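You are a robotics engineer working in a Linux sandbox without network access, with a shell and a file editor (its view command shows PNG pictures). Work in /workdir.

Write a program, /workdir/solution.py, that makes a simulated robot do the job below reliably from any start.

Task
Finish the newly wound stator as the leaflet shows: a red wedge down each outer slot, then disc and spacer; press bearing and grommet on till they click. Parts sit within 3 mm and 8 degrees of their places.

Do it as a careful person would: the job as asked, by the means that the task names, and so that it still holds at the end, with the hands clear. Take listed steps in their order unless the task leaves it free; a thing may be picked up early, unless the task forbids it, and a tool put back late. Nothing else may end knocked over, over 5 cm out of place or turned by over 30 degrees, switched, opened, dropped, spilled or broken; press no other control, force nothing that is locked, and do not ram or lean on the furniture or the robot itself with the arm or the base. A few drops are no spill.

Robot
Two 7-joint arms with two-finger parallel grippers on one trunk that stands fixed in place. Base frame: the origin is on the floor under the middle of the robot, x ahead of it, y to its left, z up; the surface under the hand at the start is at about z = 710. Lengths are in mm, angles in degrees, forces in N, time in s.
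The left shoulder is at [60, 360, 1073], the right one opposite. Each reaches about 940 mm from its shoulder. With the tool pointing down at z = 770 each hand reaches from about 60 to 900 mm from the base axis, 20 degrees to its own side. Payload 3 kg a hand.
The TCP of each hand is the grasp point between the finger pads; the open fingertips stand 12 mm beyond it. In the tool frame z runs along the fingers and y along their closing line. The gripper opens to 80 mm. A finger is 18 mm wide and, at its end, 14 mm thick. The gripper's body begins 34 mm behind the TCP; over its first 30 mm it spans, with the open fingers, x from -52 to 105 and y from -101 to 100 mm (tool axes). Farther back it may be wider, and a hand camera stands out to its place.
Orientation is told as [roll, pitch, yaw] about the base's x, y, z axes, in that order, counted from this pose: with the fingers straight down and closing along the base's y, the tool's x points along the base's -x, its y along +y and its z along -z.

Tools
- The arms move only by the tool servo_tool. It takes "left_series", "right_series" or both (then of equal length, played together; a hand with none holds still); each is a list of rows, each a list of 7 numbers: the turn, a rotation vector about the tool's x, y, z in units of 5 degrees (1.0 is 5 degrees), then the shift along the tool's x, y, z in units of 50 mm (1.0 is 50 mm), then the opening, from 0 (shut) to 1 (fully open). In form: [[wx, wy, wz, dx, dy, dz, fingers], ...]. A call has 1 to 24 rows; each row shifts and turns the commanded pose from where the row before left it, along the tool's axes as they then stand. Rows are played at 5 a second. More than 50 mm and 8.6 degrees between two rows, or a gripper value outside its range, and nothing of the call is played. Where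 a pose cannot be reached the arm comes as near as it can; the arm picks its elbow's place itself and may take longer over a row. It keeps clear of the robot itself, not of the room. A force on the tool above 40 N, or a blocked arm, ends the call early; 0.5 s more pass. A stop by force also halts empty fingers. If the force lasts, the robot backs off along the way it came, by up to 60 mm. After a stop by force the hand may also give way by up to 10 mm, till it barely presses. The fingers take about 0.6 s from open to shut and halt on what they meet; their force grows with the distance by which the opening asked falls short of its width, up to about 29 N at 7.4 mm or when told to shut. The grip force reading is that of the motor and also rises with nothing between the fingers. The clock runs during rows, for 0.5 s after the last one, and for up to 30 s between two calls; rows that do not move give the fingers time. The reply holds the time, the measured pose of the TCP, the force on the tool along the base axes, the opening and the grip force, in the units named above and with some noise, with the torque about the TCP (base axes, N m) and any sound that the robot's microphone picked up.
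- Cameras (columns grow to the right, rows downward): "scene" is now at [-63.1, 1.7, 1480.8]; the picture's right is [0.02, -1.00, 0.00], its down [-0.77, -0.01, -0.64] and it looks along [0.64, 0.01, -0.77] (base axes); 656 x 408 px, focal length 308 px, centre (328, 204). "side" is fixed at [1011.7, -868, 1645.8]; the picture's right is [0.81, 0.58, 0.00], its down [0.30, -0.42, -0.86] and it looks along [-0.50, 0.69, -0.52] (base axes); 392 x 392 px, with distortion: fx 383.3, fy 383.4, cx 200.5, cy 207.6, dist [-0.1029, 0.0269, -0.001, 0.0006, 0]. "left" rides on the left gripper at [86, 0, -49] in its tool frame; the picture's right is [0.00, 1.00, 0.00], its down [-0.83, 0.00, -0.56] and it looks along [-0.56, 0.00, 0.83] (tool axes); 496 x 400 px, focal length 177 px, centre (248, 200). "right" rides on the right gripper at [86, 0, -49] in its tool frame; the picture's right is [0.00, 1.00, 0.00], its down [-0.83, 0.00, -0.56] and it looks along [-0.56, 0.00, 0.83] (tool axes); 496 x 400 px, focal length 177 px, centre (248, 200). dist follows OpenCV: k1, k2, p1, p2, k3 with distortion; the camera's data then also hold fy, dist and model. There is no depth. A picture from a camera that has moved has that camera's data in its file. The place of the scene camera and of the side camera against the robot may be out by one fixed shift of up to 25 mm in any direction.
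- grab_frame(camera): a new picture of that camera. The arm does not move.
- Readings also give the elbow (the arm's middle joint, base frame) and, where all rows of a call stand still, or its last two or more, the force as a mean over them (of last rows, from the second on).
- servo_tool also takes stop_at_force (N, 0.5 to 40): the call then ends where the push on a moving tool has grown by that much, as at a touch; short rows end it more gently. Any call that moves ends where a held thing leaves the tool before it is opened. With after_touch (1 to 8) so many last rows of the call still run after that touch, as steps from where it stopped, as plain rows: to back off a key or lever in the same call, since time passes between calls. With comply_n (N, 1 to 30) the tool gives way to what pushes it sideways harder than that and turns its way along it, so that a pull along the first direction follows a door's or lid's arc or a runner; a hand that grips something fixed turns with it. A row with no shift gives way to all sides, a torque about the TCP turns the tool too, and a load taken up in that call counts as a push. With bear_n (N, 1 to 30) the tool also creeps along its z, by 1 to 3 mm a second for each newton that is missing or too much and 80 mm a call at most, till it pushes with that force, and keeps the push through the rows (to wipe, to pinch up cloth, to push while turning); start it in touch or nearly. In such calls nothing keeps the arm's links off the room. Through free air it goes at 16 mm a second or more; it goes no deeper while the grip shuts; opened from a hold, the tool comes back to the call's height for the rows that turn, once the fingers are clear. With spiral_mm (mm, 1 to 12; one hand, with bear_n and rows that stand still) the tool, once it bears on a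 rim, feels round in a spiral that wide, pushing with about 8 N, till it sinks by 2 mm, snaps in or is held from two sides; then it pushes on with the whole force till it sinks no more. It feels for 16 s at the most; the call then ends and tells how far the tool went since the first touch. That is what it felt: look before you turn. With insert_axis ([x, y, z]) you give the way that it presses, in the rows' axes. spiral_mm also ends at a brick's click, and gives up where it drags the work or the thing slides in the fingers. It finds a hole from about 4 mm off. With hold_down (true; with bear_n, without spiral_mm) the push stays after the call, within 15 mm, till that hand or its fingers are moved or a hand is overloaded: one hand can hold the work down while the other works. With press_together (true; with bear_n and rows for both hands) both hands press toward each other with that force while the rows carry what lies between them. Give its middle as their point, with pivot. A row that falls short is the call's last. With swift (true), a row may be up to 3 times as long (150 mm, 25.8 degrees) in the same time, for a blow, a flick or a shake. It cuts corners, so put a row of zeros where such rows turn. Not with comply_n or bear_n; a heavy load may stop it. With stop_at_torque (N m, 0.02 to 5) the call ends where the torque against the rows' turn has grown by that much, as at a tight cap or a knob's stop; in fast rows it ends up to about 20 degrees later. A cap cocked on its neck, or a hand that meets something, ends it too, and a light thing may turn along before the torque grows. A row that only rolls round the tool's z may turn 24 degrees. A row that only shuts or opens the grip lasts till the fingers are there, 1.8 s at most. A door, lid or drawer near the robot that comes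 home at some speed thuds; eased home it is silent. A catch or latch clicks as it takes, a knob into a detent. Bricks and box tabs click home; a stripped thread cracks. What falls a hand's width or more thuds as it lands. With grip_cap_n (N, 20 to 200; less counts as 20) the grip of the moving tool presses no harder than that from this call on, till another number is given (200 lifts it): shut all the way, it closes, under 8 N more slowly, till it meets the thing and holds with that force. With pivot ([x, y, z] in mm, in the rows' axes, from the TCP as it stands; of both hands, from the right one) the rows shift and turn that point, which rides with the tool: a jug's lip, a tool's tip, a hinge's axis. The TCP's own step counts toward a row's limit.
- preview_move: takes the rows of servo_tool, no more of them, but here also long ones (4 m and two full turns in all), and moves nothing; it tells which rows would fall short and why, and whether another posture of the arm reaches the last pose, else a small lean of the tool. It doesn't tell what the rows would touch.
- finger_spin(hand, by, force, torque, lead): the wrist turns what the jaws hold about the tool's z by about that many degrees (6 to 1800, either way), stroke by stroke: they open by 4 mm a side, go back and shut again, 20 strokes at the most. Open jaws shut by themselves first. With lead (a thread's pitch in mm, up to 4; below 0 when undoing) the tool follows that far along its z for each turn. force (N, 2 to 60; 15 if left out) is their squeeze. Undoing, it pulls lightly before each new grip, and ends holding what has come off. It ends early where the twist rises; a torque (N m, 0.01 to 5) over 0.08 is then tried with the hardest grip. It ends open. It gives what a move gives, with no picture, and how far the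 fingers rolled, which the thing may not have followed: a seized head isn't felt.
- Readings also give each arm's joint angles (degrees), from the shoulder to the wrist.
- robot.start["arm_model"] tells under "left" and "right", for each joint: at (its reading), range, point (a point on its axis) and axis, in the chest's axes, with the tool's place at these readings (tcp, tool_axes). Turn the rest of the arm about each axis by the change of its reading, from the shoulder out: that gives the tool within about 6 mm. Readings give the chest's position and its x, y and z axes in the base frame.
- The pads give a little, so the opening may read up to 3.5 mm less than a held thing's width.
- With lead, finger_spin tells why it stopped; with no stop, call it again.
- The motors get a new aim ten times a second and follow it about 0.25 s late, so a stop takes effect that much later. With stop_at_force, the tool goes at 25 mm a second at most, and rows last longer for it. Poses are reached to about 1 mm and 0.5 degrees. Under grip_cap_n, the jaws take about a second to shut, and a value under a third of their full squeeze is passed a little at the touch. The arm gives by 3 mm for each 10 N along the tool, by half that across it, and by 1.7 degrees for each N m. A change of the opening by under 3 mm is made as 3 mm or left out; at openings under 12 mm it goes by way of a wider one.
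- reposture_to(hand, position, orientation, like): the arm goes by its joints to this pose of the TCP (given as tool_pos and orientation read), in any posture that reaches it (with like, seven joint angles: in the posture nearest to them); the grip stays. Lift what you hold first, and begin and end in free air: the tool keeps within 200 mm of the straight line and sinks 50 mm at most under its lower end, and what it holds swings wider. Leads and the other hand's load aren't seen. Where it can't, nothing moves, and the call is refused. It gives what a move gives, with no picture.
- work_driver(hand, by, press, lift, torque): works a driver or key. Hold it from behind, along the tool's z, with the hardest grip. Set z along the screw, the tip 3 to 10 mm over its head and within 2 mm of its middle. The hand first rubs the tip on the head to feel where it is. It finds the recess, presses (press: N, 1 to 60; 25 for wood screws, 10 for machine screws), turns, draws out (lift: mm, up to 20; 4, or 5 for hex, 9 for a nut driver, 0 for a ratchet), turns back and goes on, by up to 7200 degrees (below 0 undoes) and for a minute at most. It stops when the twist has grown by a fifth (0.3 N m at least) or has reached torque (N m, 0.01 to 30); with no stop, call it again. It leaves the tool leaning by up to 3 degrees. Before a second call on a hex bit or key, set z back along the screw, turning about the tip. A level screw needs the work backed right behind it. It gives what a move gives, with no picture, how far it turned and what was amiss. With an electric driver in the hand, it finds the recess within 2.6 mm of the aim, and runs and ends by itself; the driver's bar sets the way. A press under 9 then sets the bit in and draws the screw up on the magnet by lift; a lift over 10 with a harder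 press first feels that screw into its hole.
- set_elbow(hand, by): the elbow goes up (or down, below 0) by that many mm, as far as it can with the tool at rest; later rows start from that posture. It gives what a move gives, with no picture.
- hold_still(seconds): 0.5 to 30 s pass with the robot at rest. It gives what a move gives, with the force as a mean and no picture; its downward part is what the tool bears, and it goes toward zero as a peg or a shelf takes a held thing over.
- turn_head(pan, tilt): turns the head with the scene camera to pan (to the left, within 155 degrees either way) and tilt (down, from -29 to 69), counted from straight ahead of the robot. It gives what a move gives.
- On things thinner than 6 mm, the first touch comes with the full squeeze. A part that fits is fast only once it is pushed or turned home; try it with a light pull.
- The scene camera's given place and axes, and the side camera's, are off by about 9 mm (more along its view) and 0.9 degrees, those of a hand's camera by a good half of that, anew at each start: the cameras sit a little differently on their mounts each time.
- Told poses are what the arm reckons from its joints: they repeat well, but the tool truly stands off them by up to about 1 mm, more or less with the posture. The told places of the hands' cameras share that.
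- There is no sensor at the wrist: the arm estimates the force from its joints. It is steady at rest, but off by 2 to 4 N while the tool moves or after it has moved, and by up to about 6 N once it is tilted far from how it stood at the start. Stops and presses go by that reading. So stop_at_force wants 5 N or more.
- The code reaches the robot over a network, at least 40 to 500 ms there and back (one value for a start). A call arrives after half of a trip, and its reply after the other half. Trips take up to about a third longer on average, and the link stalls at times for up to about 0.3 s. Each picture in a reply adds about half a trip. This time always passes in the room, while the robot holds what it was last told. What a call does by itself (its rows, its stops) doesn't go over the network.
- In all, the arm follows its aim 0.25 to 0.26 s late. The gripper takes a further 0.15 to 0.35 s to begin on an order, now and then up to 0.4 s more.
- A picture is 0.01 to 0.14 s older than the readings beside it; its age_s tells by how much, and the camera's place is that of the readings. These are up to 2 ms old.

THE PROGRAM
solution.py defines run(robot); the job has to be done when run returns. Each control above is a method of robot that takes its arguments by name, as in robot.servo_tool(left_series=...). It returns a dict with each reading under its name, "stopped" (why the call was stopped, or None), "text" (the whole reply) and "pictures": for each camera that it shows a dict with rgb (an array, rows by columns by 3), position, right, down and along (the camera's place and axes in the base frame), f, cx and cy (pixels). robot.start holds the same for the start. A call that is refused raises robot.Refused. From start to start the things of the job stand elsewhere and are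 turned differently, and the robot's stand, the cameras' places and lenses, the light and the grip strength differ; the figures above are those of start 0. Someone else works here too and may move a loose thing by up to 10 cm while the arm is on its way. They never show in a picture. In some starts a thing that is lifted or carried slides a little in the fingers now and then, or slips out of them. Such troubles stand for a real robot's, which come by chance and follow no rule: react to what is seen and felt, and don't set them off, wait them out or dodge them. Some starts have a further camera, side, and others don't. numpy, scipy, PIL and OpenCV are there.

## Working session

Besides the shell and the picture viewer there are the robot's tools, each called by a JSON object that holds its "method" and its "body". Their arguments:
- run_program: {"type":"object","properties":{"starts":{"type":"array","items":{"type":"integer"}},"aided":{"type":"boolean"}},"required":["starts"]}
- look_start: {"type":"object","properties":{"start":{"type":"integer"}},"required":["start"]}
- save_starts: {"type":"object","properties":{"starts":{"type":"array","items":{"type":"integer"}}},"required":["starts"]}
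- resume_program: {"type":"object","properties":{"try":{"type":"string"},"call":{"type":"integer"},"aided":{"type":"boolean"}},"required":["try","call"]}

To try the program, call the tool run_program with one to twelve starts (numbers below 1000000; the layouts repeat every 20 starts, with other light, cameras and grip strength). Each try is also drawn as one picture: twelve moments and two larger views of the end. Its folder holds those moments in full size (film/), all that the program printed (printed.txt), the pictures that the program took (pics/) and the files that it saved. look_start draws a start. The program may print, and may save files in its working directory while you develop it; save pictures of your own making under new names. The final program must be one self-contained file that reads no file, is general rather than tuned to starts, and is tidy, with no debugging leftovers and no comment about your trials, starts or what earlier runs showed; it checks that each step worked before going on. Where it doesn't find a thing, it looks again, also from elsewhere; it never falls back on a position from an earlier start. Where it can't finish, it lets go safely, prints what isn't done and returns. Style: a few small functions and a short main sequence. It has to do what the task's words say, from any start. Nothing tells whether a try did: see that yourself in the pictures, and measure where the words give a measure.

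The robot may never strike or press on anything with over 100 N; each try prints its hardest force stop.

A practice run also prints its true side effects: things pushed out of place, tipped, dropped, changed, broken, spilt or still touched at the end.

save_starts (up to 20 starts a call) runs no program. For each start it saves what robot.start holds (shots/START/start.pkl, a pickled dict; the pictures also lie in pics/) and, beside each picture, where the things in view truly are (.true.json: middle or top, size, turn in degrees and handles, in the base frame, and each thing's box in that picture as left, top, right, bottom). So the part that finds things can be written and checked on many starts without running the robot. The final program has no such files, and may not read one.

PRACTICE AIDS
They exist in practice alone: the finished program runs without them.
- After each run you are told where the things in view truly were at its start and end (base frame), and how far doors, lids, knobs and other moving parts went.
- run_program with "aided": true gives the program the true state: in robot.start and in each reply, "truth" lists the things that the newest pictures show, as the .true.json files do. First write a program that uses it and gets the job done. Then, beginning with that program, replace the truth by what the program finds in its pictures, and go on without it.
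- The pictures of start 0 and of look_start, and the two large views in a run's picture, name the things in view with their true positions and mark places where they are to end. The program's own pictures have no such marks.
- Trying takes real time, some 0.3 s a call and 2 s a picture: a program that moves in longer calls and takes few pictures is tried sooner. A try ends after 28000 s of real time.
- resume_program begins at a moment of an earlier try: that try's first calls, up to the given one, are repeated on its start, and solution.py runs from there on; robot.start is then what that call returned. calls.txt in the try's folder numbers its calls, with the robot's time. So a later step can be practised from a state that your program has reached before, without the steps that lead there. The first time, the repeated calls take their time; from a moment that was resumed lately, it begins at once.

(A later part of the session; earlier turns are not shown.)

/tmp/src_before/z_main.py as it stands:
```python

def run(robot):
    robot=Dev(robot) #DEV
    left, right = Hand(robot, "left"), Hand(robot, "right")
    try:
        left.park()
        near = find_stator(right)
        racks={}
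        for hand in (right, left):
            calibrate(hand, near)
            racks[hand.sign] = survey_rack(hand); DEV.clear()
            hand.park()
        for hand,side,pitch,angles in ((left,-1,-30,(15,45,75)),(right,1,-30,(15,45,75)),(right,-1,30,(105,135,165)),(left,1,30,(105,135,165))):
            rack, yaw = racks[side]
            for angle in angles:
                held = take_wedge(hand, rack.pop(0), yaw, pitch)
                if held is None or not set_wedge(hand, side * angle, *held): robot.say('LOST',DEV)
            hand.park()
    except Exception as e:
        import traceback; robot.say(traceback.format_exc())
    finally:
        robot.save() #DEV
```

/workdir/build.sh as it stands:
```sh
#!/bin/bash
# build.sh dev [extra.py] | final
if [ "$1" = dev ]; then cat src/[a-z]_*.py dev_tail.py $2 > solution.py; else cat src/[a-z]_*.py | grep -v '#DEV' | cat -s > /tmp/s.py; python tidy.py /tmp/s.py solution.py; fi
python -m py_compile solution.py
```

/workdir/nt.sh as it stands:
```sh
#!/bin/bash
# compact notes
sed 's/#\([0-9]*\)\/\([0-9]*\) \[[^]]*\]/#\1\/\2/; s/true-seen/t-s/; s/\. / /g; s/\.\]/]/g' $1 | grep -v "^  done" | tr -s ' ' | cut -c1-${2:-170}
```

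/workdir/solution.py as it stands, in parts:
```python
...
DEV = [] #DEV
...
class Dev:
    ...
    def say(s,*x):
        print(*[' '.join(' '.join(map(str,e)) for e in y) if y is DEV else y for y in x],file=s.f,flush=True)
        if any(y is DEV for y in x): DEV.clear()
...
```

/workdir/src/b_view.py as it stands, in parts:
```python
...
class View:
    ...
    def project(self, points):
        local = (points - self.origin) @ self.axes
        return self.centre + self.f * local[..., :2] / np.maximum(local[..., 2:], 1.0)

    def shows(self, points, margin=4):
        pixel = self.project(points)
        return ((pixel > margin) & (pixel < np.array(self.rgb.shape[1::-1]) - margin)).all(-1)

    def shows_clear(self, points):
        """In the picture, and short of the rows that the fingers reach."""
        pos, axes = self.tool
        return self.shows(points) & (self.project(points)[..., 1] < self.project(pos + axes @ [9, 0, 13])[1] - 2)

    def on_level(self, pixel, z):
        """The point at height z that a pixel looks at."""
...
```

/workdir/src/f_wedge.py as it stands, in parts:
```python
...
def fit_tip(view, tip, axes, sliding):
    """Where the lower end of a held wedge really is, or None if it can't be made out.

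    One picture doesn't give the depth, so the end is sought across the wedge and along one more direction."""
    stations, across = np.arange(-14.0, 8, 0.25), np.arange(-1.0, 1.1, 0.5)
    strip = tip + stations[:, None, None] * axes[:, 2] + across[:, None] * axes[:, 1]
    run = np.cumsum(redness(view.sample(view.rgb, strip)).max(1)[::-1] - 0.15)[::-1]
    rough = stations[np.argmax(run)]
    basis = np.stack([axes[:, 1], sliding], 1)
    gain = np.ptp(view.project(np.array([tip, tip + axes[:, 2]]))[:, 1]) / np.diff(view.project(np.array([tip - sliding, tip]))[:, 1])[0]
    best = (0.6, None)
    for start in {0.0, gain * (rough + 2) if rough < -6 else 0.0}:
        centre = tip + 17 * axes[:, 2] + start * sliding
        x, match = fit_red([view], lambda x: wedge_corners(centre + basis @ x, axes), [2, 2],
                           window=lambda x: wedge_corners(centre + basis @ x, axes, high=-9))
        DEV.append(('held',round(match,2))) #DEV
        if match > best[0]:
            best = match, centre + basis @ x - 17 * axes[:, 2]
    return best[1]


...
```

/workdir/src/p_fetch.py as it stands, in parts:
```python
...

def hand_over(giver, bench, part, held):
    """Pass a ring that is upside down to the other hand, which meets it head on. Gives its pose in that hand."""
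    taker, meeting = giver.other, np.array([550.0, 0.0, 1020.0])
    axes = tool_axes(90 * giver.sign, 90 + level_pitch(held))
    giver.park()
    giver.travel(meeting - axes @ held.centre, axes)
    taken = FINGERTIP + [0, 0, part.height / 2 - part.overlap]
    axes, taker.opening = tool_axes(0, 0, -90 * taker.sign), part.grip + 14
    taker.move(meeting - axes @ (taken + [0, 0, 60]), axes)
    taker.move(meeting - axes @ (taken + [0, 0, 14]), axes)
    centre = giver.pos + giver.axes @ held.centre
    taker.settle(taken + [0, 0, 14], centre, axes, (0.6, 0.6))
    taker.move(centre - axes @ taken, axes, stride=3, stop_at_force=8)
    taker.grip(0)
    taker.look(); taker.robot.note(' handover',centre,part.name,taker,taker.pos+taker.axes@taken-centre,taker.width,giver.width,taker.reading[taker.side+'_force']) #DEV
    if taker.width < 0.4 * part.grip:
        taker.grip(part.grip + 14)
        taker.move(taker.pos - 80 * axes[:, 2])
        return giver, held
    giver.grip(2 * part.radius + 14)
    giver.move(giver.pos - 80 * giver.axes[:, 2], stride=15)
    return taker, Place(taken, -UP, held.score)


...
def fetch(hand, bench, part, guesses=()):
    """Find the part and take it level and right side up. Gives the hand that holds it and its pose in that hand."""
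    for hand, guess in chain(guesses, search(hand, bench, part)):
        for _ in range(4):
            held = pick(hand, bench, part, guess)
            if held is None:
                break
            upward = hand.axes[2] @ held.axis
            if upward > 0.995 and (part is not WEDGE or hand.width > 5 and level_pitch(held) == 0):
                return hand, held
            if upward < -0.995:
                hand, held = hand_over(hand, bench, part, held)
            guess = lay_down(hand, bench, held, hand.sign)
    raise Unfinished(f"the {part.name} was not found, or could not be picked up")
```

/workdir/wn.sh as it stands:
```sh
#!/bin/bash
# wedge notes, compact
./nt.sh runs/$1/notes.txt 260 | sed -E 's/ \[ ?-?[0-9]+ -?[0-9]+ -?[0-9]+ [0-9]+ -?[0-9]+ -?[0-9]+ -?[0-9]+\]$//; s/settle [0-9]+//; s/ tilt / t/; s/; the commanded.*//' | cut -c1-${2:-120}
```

```bash
cd /workdir; cat src/q_wedges.py src/r_rings.py src/z_main.py
```

```text
# ---------------------------------------------------------------- wedges

SLOT_RADIUS = 62.0
SLOTS = (-15, -45, -75, 15, 45, 75, -165, -135, -105, 165, 135, 105)   # the far six, then the near six


def slot_pose(hand, angle):
    """Mouth of the slot at this angle of the stator, and the heading of its width."""
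    return hand.stator[:3] + SLOT_RADIUS * heading(angle + hand.stator[5]), angle + hand.stator[5] - 90 * np.sign(angle)


def draw_wedge(hand, guess, yaw, pitch):
    """Draw a wedge from the rack. Gives its lower end and its axes in the tool's frame, or None.

    The hand leans, so that it can hold the wedge deep and still pass the shaft."""
    axes, reach = tool_axes(yaw, pitch), 13.5 * UP + 7 * np.sign(pitch) * heading(yaw)
    hand.opening = 16
    hand.travel(guess + reach + 55 * UP + 60 * hand.sign * heading(yaw + 90), axes)
    views = [hand.look()]
    hand.move(guess + reach + 35 * UP, axes)
    seen = fit_racked(views + [hand.look()], guess, yaw)
    if seen is None:
        return None
    wedge, lean = seen
    hand.settle(-axes.T @ reach, wedge + 10 * lean[:, 2] + 10 * UP, axes, (0.7, 0.4))
    if not hand.move(at_height(hand.pos, wedge[2] + reach[2]), axes, stride=5, stop_at_force=8):
        hand.move(hand.pos + 40 * UP)
        return None
    hand.grip(0)
    tip = hand.axes.T @ (wedge - 17 * lean[:, 2] - hand.pos) * [1, 0, 1]
    gripped = 0.5 < hand.width < 3.5
    hand.robot.note('take',wedge,'red wedge',hand,hand.width,DEV,np.array(hand.reading[hand.side+'_joint angles']).round()) #DEV
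    if not gripped:
        hand.grip(16)
    hand.move(hand.pos + 18 * UP, axes, stride=6)
    return (tip, axes.T @ standing(yaw)) if gripped else None


def get_wedge(hand, bench, angle):
    """A wedge for a slot: the next from the rack on its side, else one that lies about.

    Gives the hand that holds it, and its lower end and its axes in the tool's frame."""
    side, far = np.sign(angle), abs(angle) < 90
    own = hand if hand.sign == side else hand.other
    farthest = at_height(bench.middle, 790) + 62 * heading(15 * side), tool_axes(-75 * side, -30)
    hand = own.other if far and own.other.spare_reach(*farthest) > 0 else own   # the own wrist would be folded tight
    for _ in range(4):
        if not bench.wedges[side]:
            survey_rack(own, bench, side)
        if not bench.wedges[side]:
            break
        held = draw_wedge(hand, bench.wedges[side].pop(0), bench.racks[side][1], -30 if far else 30)
        if held:
            return hand, *held
        bench.wedges[side] = []
    for _ in range(3):
        hand, held = fetch(own, bench, WEDGE)
        if hand is own:
            hand.park()
            return hand, np.array([held.centre[0] - 17, 0, 11]), np.array([[0, 0, 1], [-side, 0, 0], [0, -side, 0]])
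        lay_down(hand, bench, held, own.sign)
    raise Unfinished("a wedge could not be picked up")


def watch_tip(hand, view, tip, wedge_axes):
    """The lower end of a wedge that is held by its faces, as the picture shows it; it may have slid."""
    axes, expected = hand.axes @ wedge_axes, hand.pos + hand.axes @ tip
    from_above = wedge_axes[0, 2] > 0
    seen = fit_tip(view, expected, axes, axes[:, 0] if from_above else UP)
    if seen is None:
        return tip
    hand.robot.note('  slid %s'%(axes.T@(seen-expected)),seen+17*UP,'red wedge',hand,DEV,frame=axes) #DEV
    if abs(seen[2] - expected[2]) < 4:
        seen[2] = expected[2]
    return hand.axes.T @ (seen - hand.pos)


def set_wedge(hand, tip, wedge_axes, angle):
    """Guide the held wedge into a slot and let it slide home."""
    for attempt in range(24):
        mouth, yaw = slot_pose(hand, angle)
        axes = standing(yaw) @ wedge_axes.T
        hand.travel(mouth + 25 * UP - axes @ tip, axes)
        if hand.width < 0.5:
            raise Slipped("a part left the fingers")
        view = hand.look()
        measure_stator(hand, view)
        if hand.width < 4:
            tip = watch_tip(hand, view, tip, wedge_axes)
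        mouth, yaw = slot_pose(hand, angle)
        axes = standing(yaw) @ wedge_axes.T
        mouth += standing(yaw) @ (np.sqrt(attempt) * heading(137.5 * attempt) * [0.7, 0.35, 0])
        hand.move(mouth + 8 * UP - axes @ tip, axes, stride=20)
        hand.settle(tip, mouth + 8 * UP, axes, (0.4, 0.3))
        for force in (5, 8):
            hand.move(at_height(hand.pos, mouth[2] + 22.5), axes, stride=1.5, stop_at_force=force)
            depth = mouth[2] - (hand.pos + hand.axes @ tip)[2]
            hand.robot.say('  slot',angle,attempt,force,'depth %.1f'%depth,standing(yaw).T@(hand.pos + hand.axes @ tip-mouth),hand.stator[[0,1,2,5]],DEV,np.array(hand.reading[hand.side+'_joint angles']).round()) #DEV
            if not 1.5 < depth < 5:   # in between, the tapered end is in the slot and only rubs
                break
        if depth > 4.5:
            hand.grip(hand.width + 12)
            hand.move(hand.pos + 40 * UP, axes, stride=15)
            return
    raise Unfinished("a wedge does not go into its slot")


def push_wedge(hand, bench, angle):
    """Push a wedge that stands too high down its slot with the shut fingertips."""
    home = at_height(slot_pose(hand, angle)[0], WEDGE.seat + 17)
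    axes = max((tool_axes(yaw) for yaw in (0, -60, 60)), key=lambda axes: bench.clearance(home + 12 * UP, axes, 0))
    hand.opening = 0
    hand.travel(home + 45 * UP, axes)
    hand.feel_down(home[2] - 1)
    for force in (8, 15, 25):
        if hand.tip[2] > home[2] + 2:
            hand.stay(8, bear_n=force)
    proud = hand.tip[2] - home[2]
    hand.robot.say(' pushed',angle,proud) #DEV
    hand.move(hand.pos + 40 * UP)
    if proud > 3:
        raise Unfinished("a wedge does not go all the way down its slot")


def empty_slots(hand, bench):
    """Look at all slots, push home what stands too high, and give the slots that lack a wedge."""
    hand.opening = 80
    views = [view for ahead, aside in ((75, 25), (10, 45), (-70, 45))
             for view in look_twice(hand, bench.middle + [ahead, 0, 0], aside=aside)]
    measure_stator(hand, views[1])
    heights = {angle: height_in_slot(views, *slot_pose(hand, angle)) for angle in SLOTS}
    hand.robot.say('slots',DEV) #DEV
    for angle, height in heights.items():
        if height is not None and height > 2.7:
            push_wedge(hand, bench, angle)
    return [angle for angle, height in heights.items() if height is None]


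def fit_wedges(hand, bench):
    empty = SLOTS
    for _ in range(8):
        try:
            for angle in [a for a in empty if (abs(a) < 90) == (abs(empty[0]) < 90)]:
                set_wedge(*get_wedge(hand, bench, angle), angle)
        except Slipped:
            hand.robot.say('SLIPPED') #DEV
            pass
        empty = empty_slots(hand, bench)
        if not empty:
            return
    raise Unfinished(f"{len(empty)} slots still lack a wedge")


# ---------------------------------------------------------------- rings on the shaft

LOWEST_TIP = SHAFT_END - 45   # fingertips round the shaft; any lower and the gripper's body would meet its end


def sits_true(hand, view, part, held):
    """Whether the ring still sits in the fingers as it was taken."""
    expected = hand.pos + hand.axes @ held.centre
    seen = fit_part([view], part, expected, UP, [2, 0.5, 1], 8)
    hand.robot.note(' held %s'%(seen.centre-expected),expected,part.name,hand,'score %.2f'%seen.score,seen.axis*57,hand.width,hand.stator,DEV) #DEV
    return seen.score < 0.2 or (lies_level(seen) and level_distance(seen.centre, expected) < 3.5)


def thread_ring(hand, part, held):
    """Guide the held ring onto the shaft, follow it down as far as the hand can and let go. False if it is still held."""
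    axes = tool_axes(0, level_pitch(held))
    bottom = held.centre - part.height / 2 * held.axis
    lowest = {BEARING.name: LOWEST_TIP + 9, GROMMET.name: SHAFT_END - 1}.get(part.name, LOWEST_TIP)
    for _ in range(2):
        hand.travel(at_height(hand.stator, SHAFT_END + 15) - axes @ bottom, axes)
        if hand.width < 5:
            raise Slipped("a part left the fingers")
        view = hand.look()
        measure_stator(hand, view, covered=30)
        if not sits_true(hand, view, part, held):
            return False
        hand.move(at_height(hand.stator, SHAFT_END + 3) - axes @ bottom, axes, stride=20)
        if part in (DISC, SPACER):
            hand.feel_down(lowest + 5, stride=4)
        hand.settle(bottom, at_height(hand.stator, (hand.pos + hand.axes @ bottom)[2]), axes, (0.3, 0.3))
        hand.feel_down(lowest)
        hand.look(); hand.robot.note(' lowered',hand.pos+hand.axes@held.centre,part.name,hand,hand.pos+hand.axes@bottom-at_height(hand.stator,0),hand.width,DEV) #DEV
        if (hand.pos + hand.axes @ bottom)[2] > SHAFT_END - 3:
            hand.stay(2, bear_n=7, spiral_mm=4, insert_axis=[float(c) for c in -hand.axes[2]])
            if hand.tip[2] > lowest + 2:
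                hand.feel_down(lowest)
            hand.look(); hand.robot.note(' spiral',hand.pos+hand.axes@held.centre,part.name,hand,hand.pos+hand.axes@bottom-at_height(hand.stator,0),hand.width,DEV) #DEV
        if (hand.pos + hand.axes @ bottom)[2] < SHAFT_END - (4 if part is GROMMET else 16):
            hand.grip(part.grip + 12)
            hand.move(at_height(hand.pos, 870), stride=15)
            return True
        hand.move(at_height(hand.pos, 870), stride=5)
    return False


def feel_along_shaft(hand, yaw, opening, z):
    """Lower the empty fingertips along the shaft, to a height or until they touch something. Gives the height reached."""
    hand.opening = max(opening, 24) if opening else 0
    hand.travel(at_height(hand.stator, 870), tool_axes(yaw))
    if hand.feel_down(z + 16, stride=4):
        hand.settle(FINGERTIP, at_height(hand.stator, hand.tip[2]), tool_axes(yaw), (0.6, 0.4))
        hand.grip(opening)
        hand.feel_down(z, stride=3)
    hand.robot.say(' felt',round(yaw),opening,hand.tip-at_height(hand.stator,0)) #DEV
    return hand.tip[2]


def recentre(hand, part, yaw, z):
    """Pinch a ring that sits askew on the shaft and let go again; that sets it straight along the closing line."""
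    feel_along_shaft(hand, yaw, part.grip + 14, z)
    hand.grip(0)
    hand.robot.say(' recentre',hand.width) #DEV
    hand.grip(part.grip + 14)
    hand.move(at_height(hand.pos, 870), stride=15)


def ease_down(hand, yaw):
    """Bear on a ring that hangs on the shaft's shoulder and stroke it outward. False if none is felt there."""
    hangs = feel_along_shaft(hand, yaw, 17.5, LOWEST_TIP) > LOWEST_TIP + 1.5
    if hangs:
        hand.move(hand.pos - 2 * UP)
    hand.grip(26)
    hand.move(at_height(hand.pos, 870), stride=15)
    return hangs


def seat_loose_ring(hand, part):
    """See to it that the disc or spacer has slid down over the shaft's shoulder. False if it isn't on the shaft."""
    for attempt in range(10):
        hand.opening = 60
        views = look_twice(hand, hand.stator[:3], 870)
        measure_stator(hand, views[-1], covered=30)
        places = [fit_part(views, part, at_height(hand.stator, z), UP, [1, 1, 2], lean)
                  for z, lean in ((part.seat, 2), (SHOULDER + 3, 10), (SHAFT_END + 3, 10))]
        hand.robot.note(' seat',max(places, key=lambda p: p.score).centre,part.name,hand,['%.2f %.2f'%(p.score,own_colour(views, part, p)) for p in places],DEV) #DEV
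        places = [p for p in places if p.score > 0.08 and own_colour(views, part, p) > 0.6 * part.pale]
        if not places:
            return False
        place = max(places, key=lambda p: p.score)
        lean = np.degrees(np.arctan2(place.axis[1], place.axis[0]))
        if place.centre[2] < part.seat + 4:
            if not ease_down(hand, 0):
                return True
        elif place.centre[2] > SHOULDER + 15 or lies_level(place) or attempt % 3 == 2:
            recentre(hand, part, 0 if attempt % 2 else -90 * hand.sign, max(LOWEST_TIP, place.centre[2] - 1))
        else:
            ease_down(hand, lean % 180 - 90)
    raise Unfinished(f"the {part.name} does not slide down")


def press_ring(hand, part):
    """Press the bearing or grommet on until it clicks. False if it isn't on the shaft."""
    top = part.seat + part.height / 2
    for attempt in range(5):
        height = feel_along_shaft(hand, -90 * hand.sign if attempt % 2 else 0, 18.5 if part is BEARING else 0, top - 5)
        for force in (14, 20, 25, 30) if top - 2.5 < height < top + 4 else ():
            if not hand.clicked:
                hand.stay(10, bear_n=force)
                hand.robot.say('  bear',force,hand.tip-at_height(hand.stator,top),hand.reading[hand.side+'_force']) #DEV
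                hand.stay(2, bear_n=6)
        hand.move(at_height(hand.pos, 870), stride=10)
        if hand.clicked or height < top - 2.5:
            return hand.clicked
        if height > top + 4:
            recentre(hand, part, 0 if attempt % 2 else -90 * hand.sign, height - 7)
    raise Unfinished(f"the {part.name} did not click")


def fit_ring_on(hand, bench, part):
    hand.clicked = hand.other.clicked = False
    guesses = []
    for _ in range(7):
        try:
            hand, held = fetch(hand, bench, part, guesses)
            if not thread_ring(hand, part, held):
                guesses = [(hand, lay_down(hand, bench, held, hand.sign))]
                continue
        except Slipped:
            hand.robot.say('SLIPPED') #DEV
            pass
        if (seat_loose_ring if part in (DISC, SPACER) else press_ring)(hand, part):
            return
    raise Unfinished(f"the {part.name} did not stay on the shaft")


# ---------------------------------------------------------------- the job

def get_ready(left, right):
    """Find the stator, calibrate both hand cameras on it and find the racks."""
    right.park()
    bench = Bench(find_stator(right))
    for hand in (right, left):
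        calibrate(hand, bench.middle)
        bench.middle = at_height(hand.stator, 0)
        survey_rack(hand, bench, hand.sign)
    DEV.clear() #DEV
    return bench


def withdraw(hand):
    """Set down on the table whatever the hand still holds, and move it clear."""
    try:
        if hand.opening == 0 and hand.width > 0.5 and hand.stator is not None:
            hand.travel(at_height(hand.stator[:3] + [-140, 180 * hand.sign, 0], TABLE + 60), tool_axes())
            hand.feel_down(TABLE)
            hand.grip(min(hand.width + 24, 80))
        hand.park()
    except (Unfinished, Slipped, hand.robot.Refused) as problem:
        print(f"The {hand.side} hand could not withdraw: {problem}")


def run(robot):
    robot=Dev(robot) #DEV
    left, right = Hand(robot, "left"), Hand(robot, "right")
    left.other, right.other = right, left
    rings = ((left, DISC), (left, SPACER), (right, BEARING), (right, GROMMET))
    to_do = ["wedges"] + [part.name for _, part in rings]
    try:
        bench = get_ready(left, right)
        fit_wedges(left, bench)
        to_do.remove("wedges")
        for hand, part in rings:
            fit_ring_on(hand, bench, part)
            to_do.remove(part.name)
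        print("The stator is finished.")
    except (Unfinished, Slipped, robot.Refused) as problem:
        print(f"Stopped: {problem}. Not done: {', '.join(to_do)}.")
        import traceback; robot.say(traceback.format_exc()) #DEV
    except Exception: #DEV
        import traceback; robot.say('CRASH',traceback.format_exc()) #DEV
    for hand in (right, left):
        withdraw(hand)
    robot.save() #DEV
```

```bash
cd /workdir; for s in 32 21 34 38 24 25; do echo == $s; ./wn.sh 026_start$s 200 | grep -E "slots|SLIPPED|pushed|FAILED|CRASH|survey|laid|spiral|recentre" ; done; cat dev_tail.py
```

```text
== 32
TRAVEL FAILED [ 560 0 1030] [ 562 1.9 1025 ] None [14.3, 15.9, 23.5, 105.9, -7.7, 60.1, 41.2]
slots face 160 0.50 /0, 0.46 /0, 0.48 /0, 0.47 /-2, 0.48 /0, 0.43 /-1, 0.08 0.06 0.01 0.08 0.05 -0.07
slots face 154 0.46 /-0, 0.46 /-3, 0.46 /0, 0.49 /0, 0.49 /1, 0.49 /0, 0.48 /4, 0.53 /3, 0.44 /-2, 0.42 /2, 0.48 /2, 0.49 /-2,
 pushed -165 0.5000365540532812
 pushed -135 0.6000731081065851
 survey disc 0.68[ 32 245 730] 0.00[ -4 17 779] 0.00[-16 92 720] 0.00[ 91 76 734]
 survey spacer 0.55[ 13 125 722] 0.00[-70 112 715] 0.00[-67 287 715] 0.00[ 29 30 776]
 survey bearing 0.75[ 3 -180 723] 0.00[ 30 -391 713] 0.00[ -2 -58 781] 0.00[ 40 -14 781]
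 survey bearing 0.00[ -4 68 769] 0.00[ 96 52 729] 0.00[114 39 730] 0.00[ 55 246 724]
 survey bearing 0.78[ 11 -263 722] 0.00[ 89 -458 721] 0.00[ -52 -270 731] 0.00[ -51 -175 730]
 spiral #398/100 t-s [-1.3 -0.2 0.3] t0 [ -0.2 -0.6 791.2] 33.9 
 survey grommet 0.77[ -88 -184 723] 0.04[106 -97 735] -0.05[ -2 -19 775] -0.07[ 52 -59 756]
 laid [ 469.3 -200 716.1]
== 21
slots face 154 0.47 /0, 0.47 /-0, 0.46 /-0, 0.50 /-0, 0.50 /2, 0.47 /0, 0.14 0.04 -0.04 0.14 0.05 -0.08
slots face 153 0.45 /0, 0.46 /-0, 0.46 /0, 0.46 /-0, 0.49 /1, 0.49 /-0, 0.44 /2, 0.50 /2, 0.43 /-1, 0.43 /2, 0.45 /1, 0.51 /0,
 survey disc 0.64[ 32 245 730] 0.00[ -4 16 778] 0.00[-10 98 719] 0.00[ 91 82 736]
 survey spacer 0.59[ 26 126 722] 0.00[-56 116 719] 0.00[-66 288 715] 0.00[-70 216 716]
 survey bearing 0.32[ -3 -312 719] 0.00[ 35 -390 719] 0.00[-22 -56 783] 0.00[ -5 -58 781]
 laid [370 -50.4 714.4]
 survey grommet 0.32[ 83 -190 722] 0.01[107 -96 735] 0.00[ -61 -187 733] -0.03[ 55 -51 755]
 laid [371.7 -49.7 717.7]
== 34
slots face 155 0.48 /2, 0.50 /2, 0.48 /0, 0.50 /0, 0.49 /3, 0.42 /0, 0.18 0.08 0.00 0.13 0.09 -0.01
 pushed 45 3.655405328117922e-05
slots face 146 0.50 /0, 0.51 /2, 0.47 /1, 0.51 /0, 0.49 /3, 0.40 /-2, 0.47 /5, 0.50 /3, 0.47 /0, 0.42 /3, 0.48 /2, 0.49 /-1,
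 pushed 45 -0.09981723017915556
 pushed -165 0.20000000000004547
 pushed -135 0.10001827704058996
 pushed 165 0.20000000000004547
 survey disc 0.66[ 33 246 728] 0.00[ 3 33 779] 0.00[-12 99 730] 0.00[-18 57 782]
 survey spacer 0.57[ 34 119 720] 0.00[-70 290 714] 0.00[-71 114 715] 0.00[-54 165 715]
 survey bearing 0.76[ 3 -179 722] 0.00[ 27 -390 714] 0.00[ -58 -124 736] 0.00[ -55 -117 730]
 survey grommet 0.58[ -91 -226 721] 0.01[106 -93 733] 0.00[ 78 -135 713] 0.00[ 54 -51 753]
 laid [418.6 -99.8 715.8]
== 38
TRAVEL FAILED [455.2 110.8 804.4] [457 111.4 799.2] None [32.8, 36.0, 19.4, 115.2, -78.3, 33.9, 116.4]
slots face 151 0.46 /-1, 0.45 /-1, 0.47 /0, 0.47 /-2, 0.41 /-1, 0.45 /-2, 0.11 0.07 0.00 0.06 0.04 -0.05
slots face 144 0.45 /-2, 0.45 /-2, 0.47 /-0, 0.43 /-2, 0.42 /-0, 0.47 /-0, 0.46 /-4, 0.43 /2, 0.47 /0, 0.43 /3, 0.44 /-6, 0.50 /-2,
 pushed 165 -0.1999634459467643
 survey disc 0.63[ 31 248 731] 0.00[ -2 27 769] 0.00[ 25 99 720] 0.00[ 5 95 715]
 survey spacer 0.48[ 46 111 722] 0.00[-73 117 714] 0.00[-65 293 715] 0.00[-68 188 713]
 survey bearing 0.44[ 77 -219 725] 0.00[ 31 -392 714] 0.00[ -54 -135 733] 0.00[ -56 -268 733]
 survey grommet 0.80[ -92 -116 722] 0.04[106 -97 734] 0.00[ 78 -140 716] 0.00[ -52 -189 737]
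 laid [369.6 -98.6 716 ]
== 24
slots face 152 0.43 /-2, 0.46 /-2, 0.47 /-0, 0.44 /-2, 0.46 /-0, 0.44 /0, 0.08 0.07 0.01 0.15 0.06 -0.06
slots face 147 0.44 /-1, 0.44 /-2, 0.45 /0, 0.44 /-2, 0.44 /-0, 0.46 /-1, 0.45 /-2, 0.43 /-2, 0.47 /2, 0.45 /1, 0.45 /1, 0.48 /-1,
 survey disc 0.65[ 33 245 728] 0.00[ 3 28 772] 0.00[ 26 95 718] 0.00[-15 104 722]
 survey spacer 0.53[-14 104 721] 0.00[-66 287 715] 0.00[-70 112 715] 0.00[-70 214 715]
 survey bearing 0.58[ 9 -199 722] 0.00[ 29 -390 719] 0.00[ 19 -54 781] 0.00[ 149 -268 735]
 survey grommet 0.62[ 33 -118 724] 0.02[107 -96 734] 0.00[ -55 -138 716] 0.00[ -57 -203 735]
== 25
slots face 147 0.47 /-3, 0.49 /-2, 0.48 /-0, 0.48 /-2, 0.47 /0, 0.48 /-1, 0.11 0.13 0.02 0.08 0.07 0.00
slots face 142 0.45 /-2, 0.50 /-1, 0.48 /0, 0.46 /-2, 0.49 /-0, 0.46 /0, 0.47 /4, 0.46 /4, 0.51 /1, 0.47 /3, 0.44 /4, 0.43 /-1,
 pushed -165 -0.09981723017915556
 pushed -135 7.310810656235844e-05
 pushed 165 0.1000731081065851
 pushed 135 0.00018276982086717908
 survey disc 0.72[ 25 250 730] 0.00[ -2 29 771] 0.00[-13 99 729] 0.00[ 15 63 752]
 survey spacer 0.55[ 56 133 719] 0.00[-78 287 714] 0.00[-68 114 715] 0.00[-72 221 720]
 survey bearing 0.43[ 44 -111 724] 0.00[ 19 -389 728] 0.00[ -8 -64 787] -0.08[ 34 -18 784]
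 survey grommet 0.58[ 4 -198 726] 0.03[108 -94 733] 0.00[ -51 -184 729] -0.08[ 3 -20 779]


import pickle
np.set_printoptions(suppress=True,precision=1,linewidth=250)
class Dev:
    def __init__(s,r): s.r=r; s.L=[]; s.last=r.start; s.Refused=r.Refused; s.start=r.start; s.truth=r.start.get('truth'); s.n=0; s.f=open('notes.txt','w'); s.C=[]
    def __getattr__(s,k):
        f=getattr(s.r,k)
        def g(**kw):
            r=f(**kw); s.last=r; s.n+=1
            if k=='grab_frame': s.truth=r.get('truth')
            else: s.C.append((s.n,k,{a:b for a,b in kw.items() if 'series' not in a},{a:b for a,b in r.items() if a not in('pictures','truth')}))
            x=[l for l in r['text'].split('\n') if any(w in l for w in ('sound','click','thud','crack','heard','left the','short','microphone'))]
            if x: s.say('#%d'%s.n,x)
            return r
        return g
    def say(s,*x):
        print(*[' '.join(' '.join(map(str,e)) for e in y) if y is DEV else y for y in x],file=s.f,flush=True)
        if any(y is DEV for y in x): DEV.clear()
    def log(s,h): s.L.append(dict(cam=h.side,pic=s.last['pictures'][h.side],last={k:v for k,v in h.reading.items() if k not in('pictures','truth')},truth=s.truth,trim=h.mount,stator=h.stator,n=s.n))
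    def note(s,tag,p,name,h,*x,frame=np.eye(3)):
        T=[t for t in s.truth or [] if name in t['name'] and 'board' not in t['name']]; o=''
        if T and p is not None: t=min(T,key=lambda t:np.linalg.norm(t['centre']-p)); o='true-seen %s tilt %s'%((t['centre']-p)@frame,t['tilt'])
        s.say(tag,'#%d/%d'%(s.n,len(s.L)-1),p,o,*x)
    def save(s): pickle.dump(s.L,open('log.pkl','wb')); pickle.dump(s.C,open('calls.pkl','wb'))
```

```bash
cd /workdir; python -c "import pyflakes; print('pyflakes')"; python -c "import black; print('black')"; python -c "import pycodestyle; print('pcs')"; python --version; ls runs | tail -20; du -sh runs; df -h /workdir | tail -1
```

```text
Python 3.13.15
023_start10
023_start13
024_start11
024_start15
024_start16
024_start17
025_start21
025_start23
025_start26
025_start27
025_start32
025_start34
025_start36
025_start38
026_start21
026_start24
026_start25
026_start32
026_start34
026_start38
4.0G	runs
/dev/vda        252G  5.4G   76G   7% /Traceback (most recent call last):
  File "<string>", line 1, in <module>
    import pyflakes; print('pyflakes')
    ^^^^^^^^^^^^^^^
ModuleNotFoundError: No module named 'pyflakes'
Traceback (most recent call last):
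  File "<string>", line 1, in <module>
    import black; print('black')
    ^^^^^^^^^^^^
ModuleNotFoundError: No module named 'black'
Traceback (most recent call last):
  File "<string>", line 1, in <module>
    import pycodestyle; print('pcs')
    ^^^^^^^^^^^^^^^^^^
ModuleNotFoundError: No module named 'pycodestyle'
```

```bash
cd /workdir; cat > tidy.py <<'EOF'
import sys,re,ast
src=open(sys.argv[1]).read().split('\n')
out=[]
for i,l in enumerate(src):
    top=l.startswith(('def ','class ','# -----'))
    after_block=False
    if l and not l.startswith((' ',')')) and not top:
        prev=[p for p in out if p.strip()]
        # a top-level statement after a function or class body
        j=len(prev)-1
        while j>=0 and prev[j].startswith(' '): j-=1
        after_block=j>=0 and j<len(prev)-1 and prev[j].startswith(('def ','class '))
    if top or after_block:
        while out and not out[-1].strip(): out.pop()
        out+=[''] if out[-1].startswith('# -----') else ['','']
    out.append(l.rstrip())
text='\n'.join(out).rstrip()+'\n'
open(sys.argv[2],'w').write(text)
tree=ast.parse(text)
names=[n.id for n in ast.walk(tree) if isinstance(n,ast.Name) and isinstance(n.ctx,ast.Load)]+[n.attr for n in ast.walk(tree) if isinstance(n,ast.Attribute)]
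defined=set()
for n in ast.walk(tree):
    if isinstance(n,(ast.FunctionDef,ast.ClassDef)): defined.add(n.name)
    elif isinstance(n,ast.Name) and isinstance(n.ctx,ast.Store): defined.add(n.id)
    elif isinstance(n,ast.alias): defined.add(n.asname or n.name)
    elif isinstance(n,ast.arg): defined.add(n.arg)
    elif isinstance(n,ast.ExceptHandler) and n.name: defined.add(n.name)
import builtins
print('unused',sorted(d for d in defined if d not in names))
print('undefined',sorted({n.id for n in ast.walk(tree) if isinstance(n,ast.Name)}-defined-set(dir(builtins))))
for f in ast.walk(tree):
    if isinstance(f,ast.FunctionDef):
        st={n.id for n in ast.walk(f) if isinstance(n,ast.Name) and isinstance(n.ctx,ast.Store)}|{a.arg for a in f.args.args}
        ld={n.id for n in ast.walk(f) if isinstance(n,ast.Name) and isinstance(n.ctx,ast.Load)}
        if st-ld-{'_','self'}: print('unused local',f.name,st-ld-{'_','self'})
print('long',[(i+1,len(l)) for i,l in enumerate(text.split('\n')) if len(l)>130], 'lines',text.count('\n'))
EOF
python - <<'EOF'
import re
p='/workdir/src/q_wedges.py'; s=open(p).read()
s=s.replace("""            hand.robot.say('SLIPPED') #DEV
            pass
""","""            hand.robot.say('SLIPPED') #DEV
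            pass   # the look at the slots shows whether it fell in
"""); open(p,'w').write(s)
p='/workdir/src/r_rings.py'; s=open(p).read()
s=s.replace("""            hand.robot.say('SLIPPED') #DEV
            pass
""","""            hand.robot.say('SLIPPED') #DEV
            pass   # it may have fallen onto the shaft
"""); open(p,'w').write(s)
EOF
./build.sh final; grep -n "DEV\|say(\|note(\|truth" solution.py; sed -n 1,30p solution.py; tail -50 solution.py
```

```text
unused ['_', '__init__', 'shows_clear']
undefined []
unused local hand_over {'bench'}
long [(474, 137), (698, 131)] lines 1207
"""Finish a wound stator: twelve wedges, disc, spacer, bearing and grommet.

Lengths are in mm and angles in degrees, in the robot's base frame.
"""
from collections import namedtuple
from itertools import chain

import cv2
import numpy as np
from scipy.ndimage import gaussian_filter1d, map_coordinates
from scipy.optimize import least_squares
from scipy.spatial import ConvexHull
from scipy.spatial.transform import Rotation
from scipy.special import expit

UP = np.array([0.0, 0.0, 1.0])
TABLE, BOARD, RACK, BLOCK = 710.0, 718.0, 730.0, 750.0   # heights of the tops
FACE, SHOULDER, SHAFT_END = 768.0, 788.0, 838.0          # heights on the stator


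# ---------------------------------------------------------------- geometry

def heading(angle):
    """Level unit vector(s) at the given angle(s) from the x axis."""
    a = np.radians(angle)
    return np.stack([np.cos(a), np.sin(a), 0 * a], -1)


def turn(vector):
    """Rotation matrix of a rotation vector in degrees."""
                continue
        except Slipped:
            pass   # it may have fallen onto the shaft
        if (seat_loose_ring if part in (DISC, SPACER) else press_ring)(hand, part):
            return
    raise Unfinished(f"the {part.name} did not stay on the shaft")


# ---------------------------------------------------------------- the job

def get_ready(left, right):
    """Find the stator, calibrate both hand cameras on it and find the racks."""
    right.park()
    bench = Bench(find_stator(right))
    for hand in (right, left):
        calibrate(hand, bench.middle)
        bench.middle = at_height(hand.stator, 0)
        survey_rack(hand, bench, hand.sign)
    return bench


def withdraw(hand):
    """Set down on the table whatever the hand still holds, and move it clear."""
    try:
        if hand.opening == 0 and hand.width > 0.5 and hand.stator is not None:
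            hand.travel(at_height(hand.stator[:3] + [-140, 180 * hand.sign, 0], TABLE + 60), tool_axes())
            hand.feel_down(TABLE)
            hand.grip(min(hand.width + 24, 80))
        hand.park()
    except (Unfinished, Slipped, hand.robot.Refused) as problem:
        print(f"The {hand.side} hand could not withdraw: {problem}")


def run(robot):
    left, right = Hand(robot, "left"), Hand(robot, "right")
    left.other, right.other = right, left
    rings = ((left, DISC), (left, SPACER), (right, BEARING), (right, GROMMET))
    to_do = ["wedges"] + [part.name for _, part in rings]
    try:
        bench = get_ready(left, right)
        fit_wedges(left, bench)
        to_do.remove("wedges")
        for hand, part in rings:
            fit_ring_on(hand, bench, part)
            to_do.remove(part.name)
        print("The stator is finished.")
    except (Unfinished, Slipped, robot.Refused) as problem:
        print(f"Stopped: {problem}. Not done: {', '.join(to_do)}.")
    for hand in (right, left):
        withdraw(hand)
```

```bash
cd /workdir; python - <<'EOF'
def sub(p,a,b):
    s=open(p).read(); assert a in s,(p,a); open(p,'w').write(s.replace(a,b))
sub('src/b_view.py','''    def shows_clear(self, points):
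        """In the picture, and short of the rows that the fingers reach."""
        pos, axes = self.tool
        return self.shows(points) & (self.project(points)[..., 1] < self.project(pos + axes @ [9, 0, 13])[1] - 2)

''','')
sub('src/p_fetch.py','def hand_over(giver, bench, part, held)','def hand_over(giver, part, held)')
sub('src/p_fetch.py','hand_over(hand, bench, part, held)','hand_over(hand, part, held)')
sub('src/f_wedge.py','''    gain = np.ptp(view.project(np.array([tip, tip + axes[:, 2]]))[:, 1]) / np.diff(view.project(np.array([tip - sliding, tip]))[:, 1])[0]
''','''    row, row_above, row_before = view.project(np.array([tip, tip + axes[:, 2], tip - sliding]))[:, 1]
    gain = abs(row_above - row) / (row - row_before)
''')
EOF
./build.sh final; sed -n 690,696p solution.py; cp solution.py /workdir/final_v1.py
```

```text
unused ['_', '__init__']
undefined []
long [(694, 131)] lines 1203
def calibrate(hand, near):
    """Find how the hand's camera really sits, and with it the stator's pose."""
    for extra in (0, 20, 40):
        views = []
        for yaw, pitch, ahead, aside, z in ((0, 0, 15, 55, 880), (0, 0, 15, -55, 880), (-70, 0, 15, 0, 865), (-70, 30, 50, 0, 875),
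                                            (0, -20, 10, 0, 890), (70, 30, 50, 0, 875), (70, 0, 15, 0, 865)):
            pos = at_height(near + ahead * heading(yaw) + [0, aside, 0], z + extra)
```

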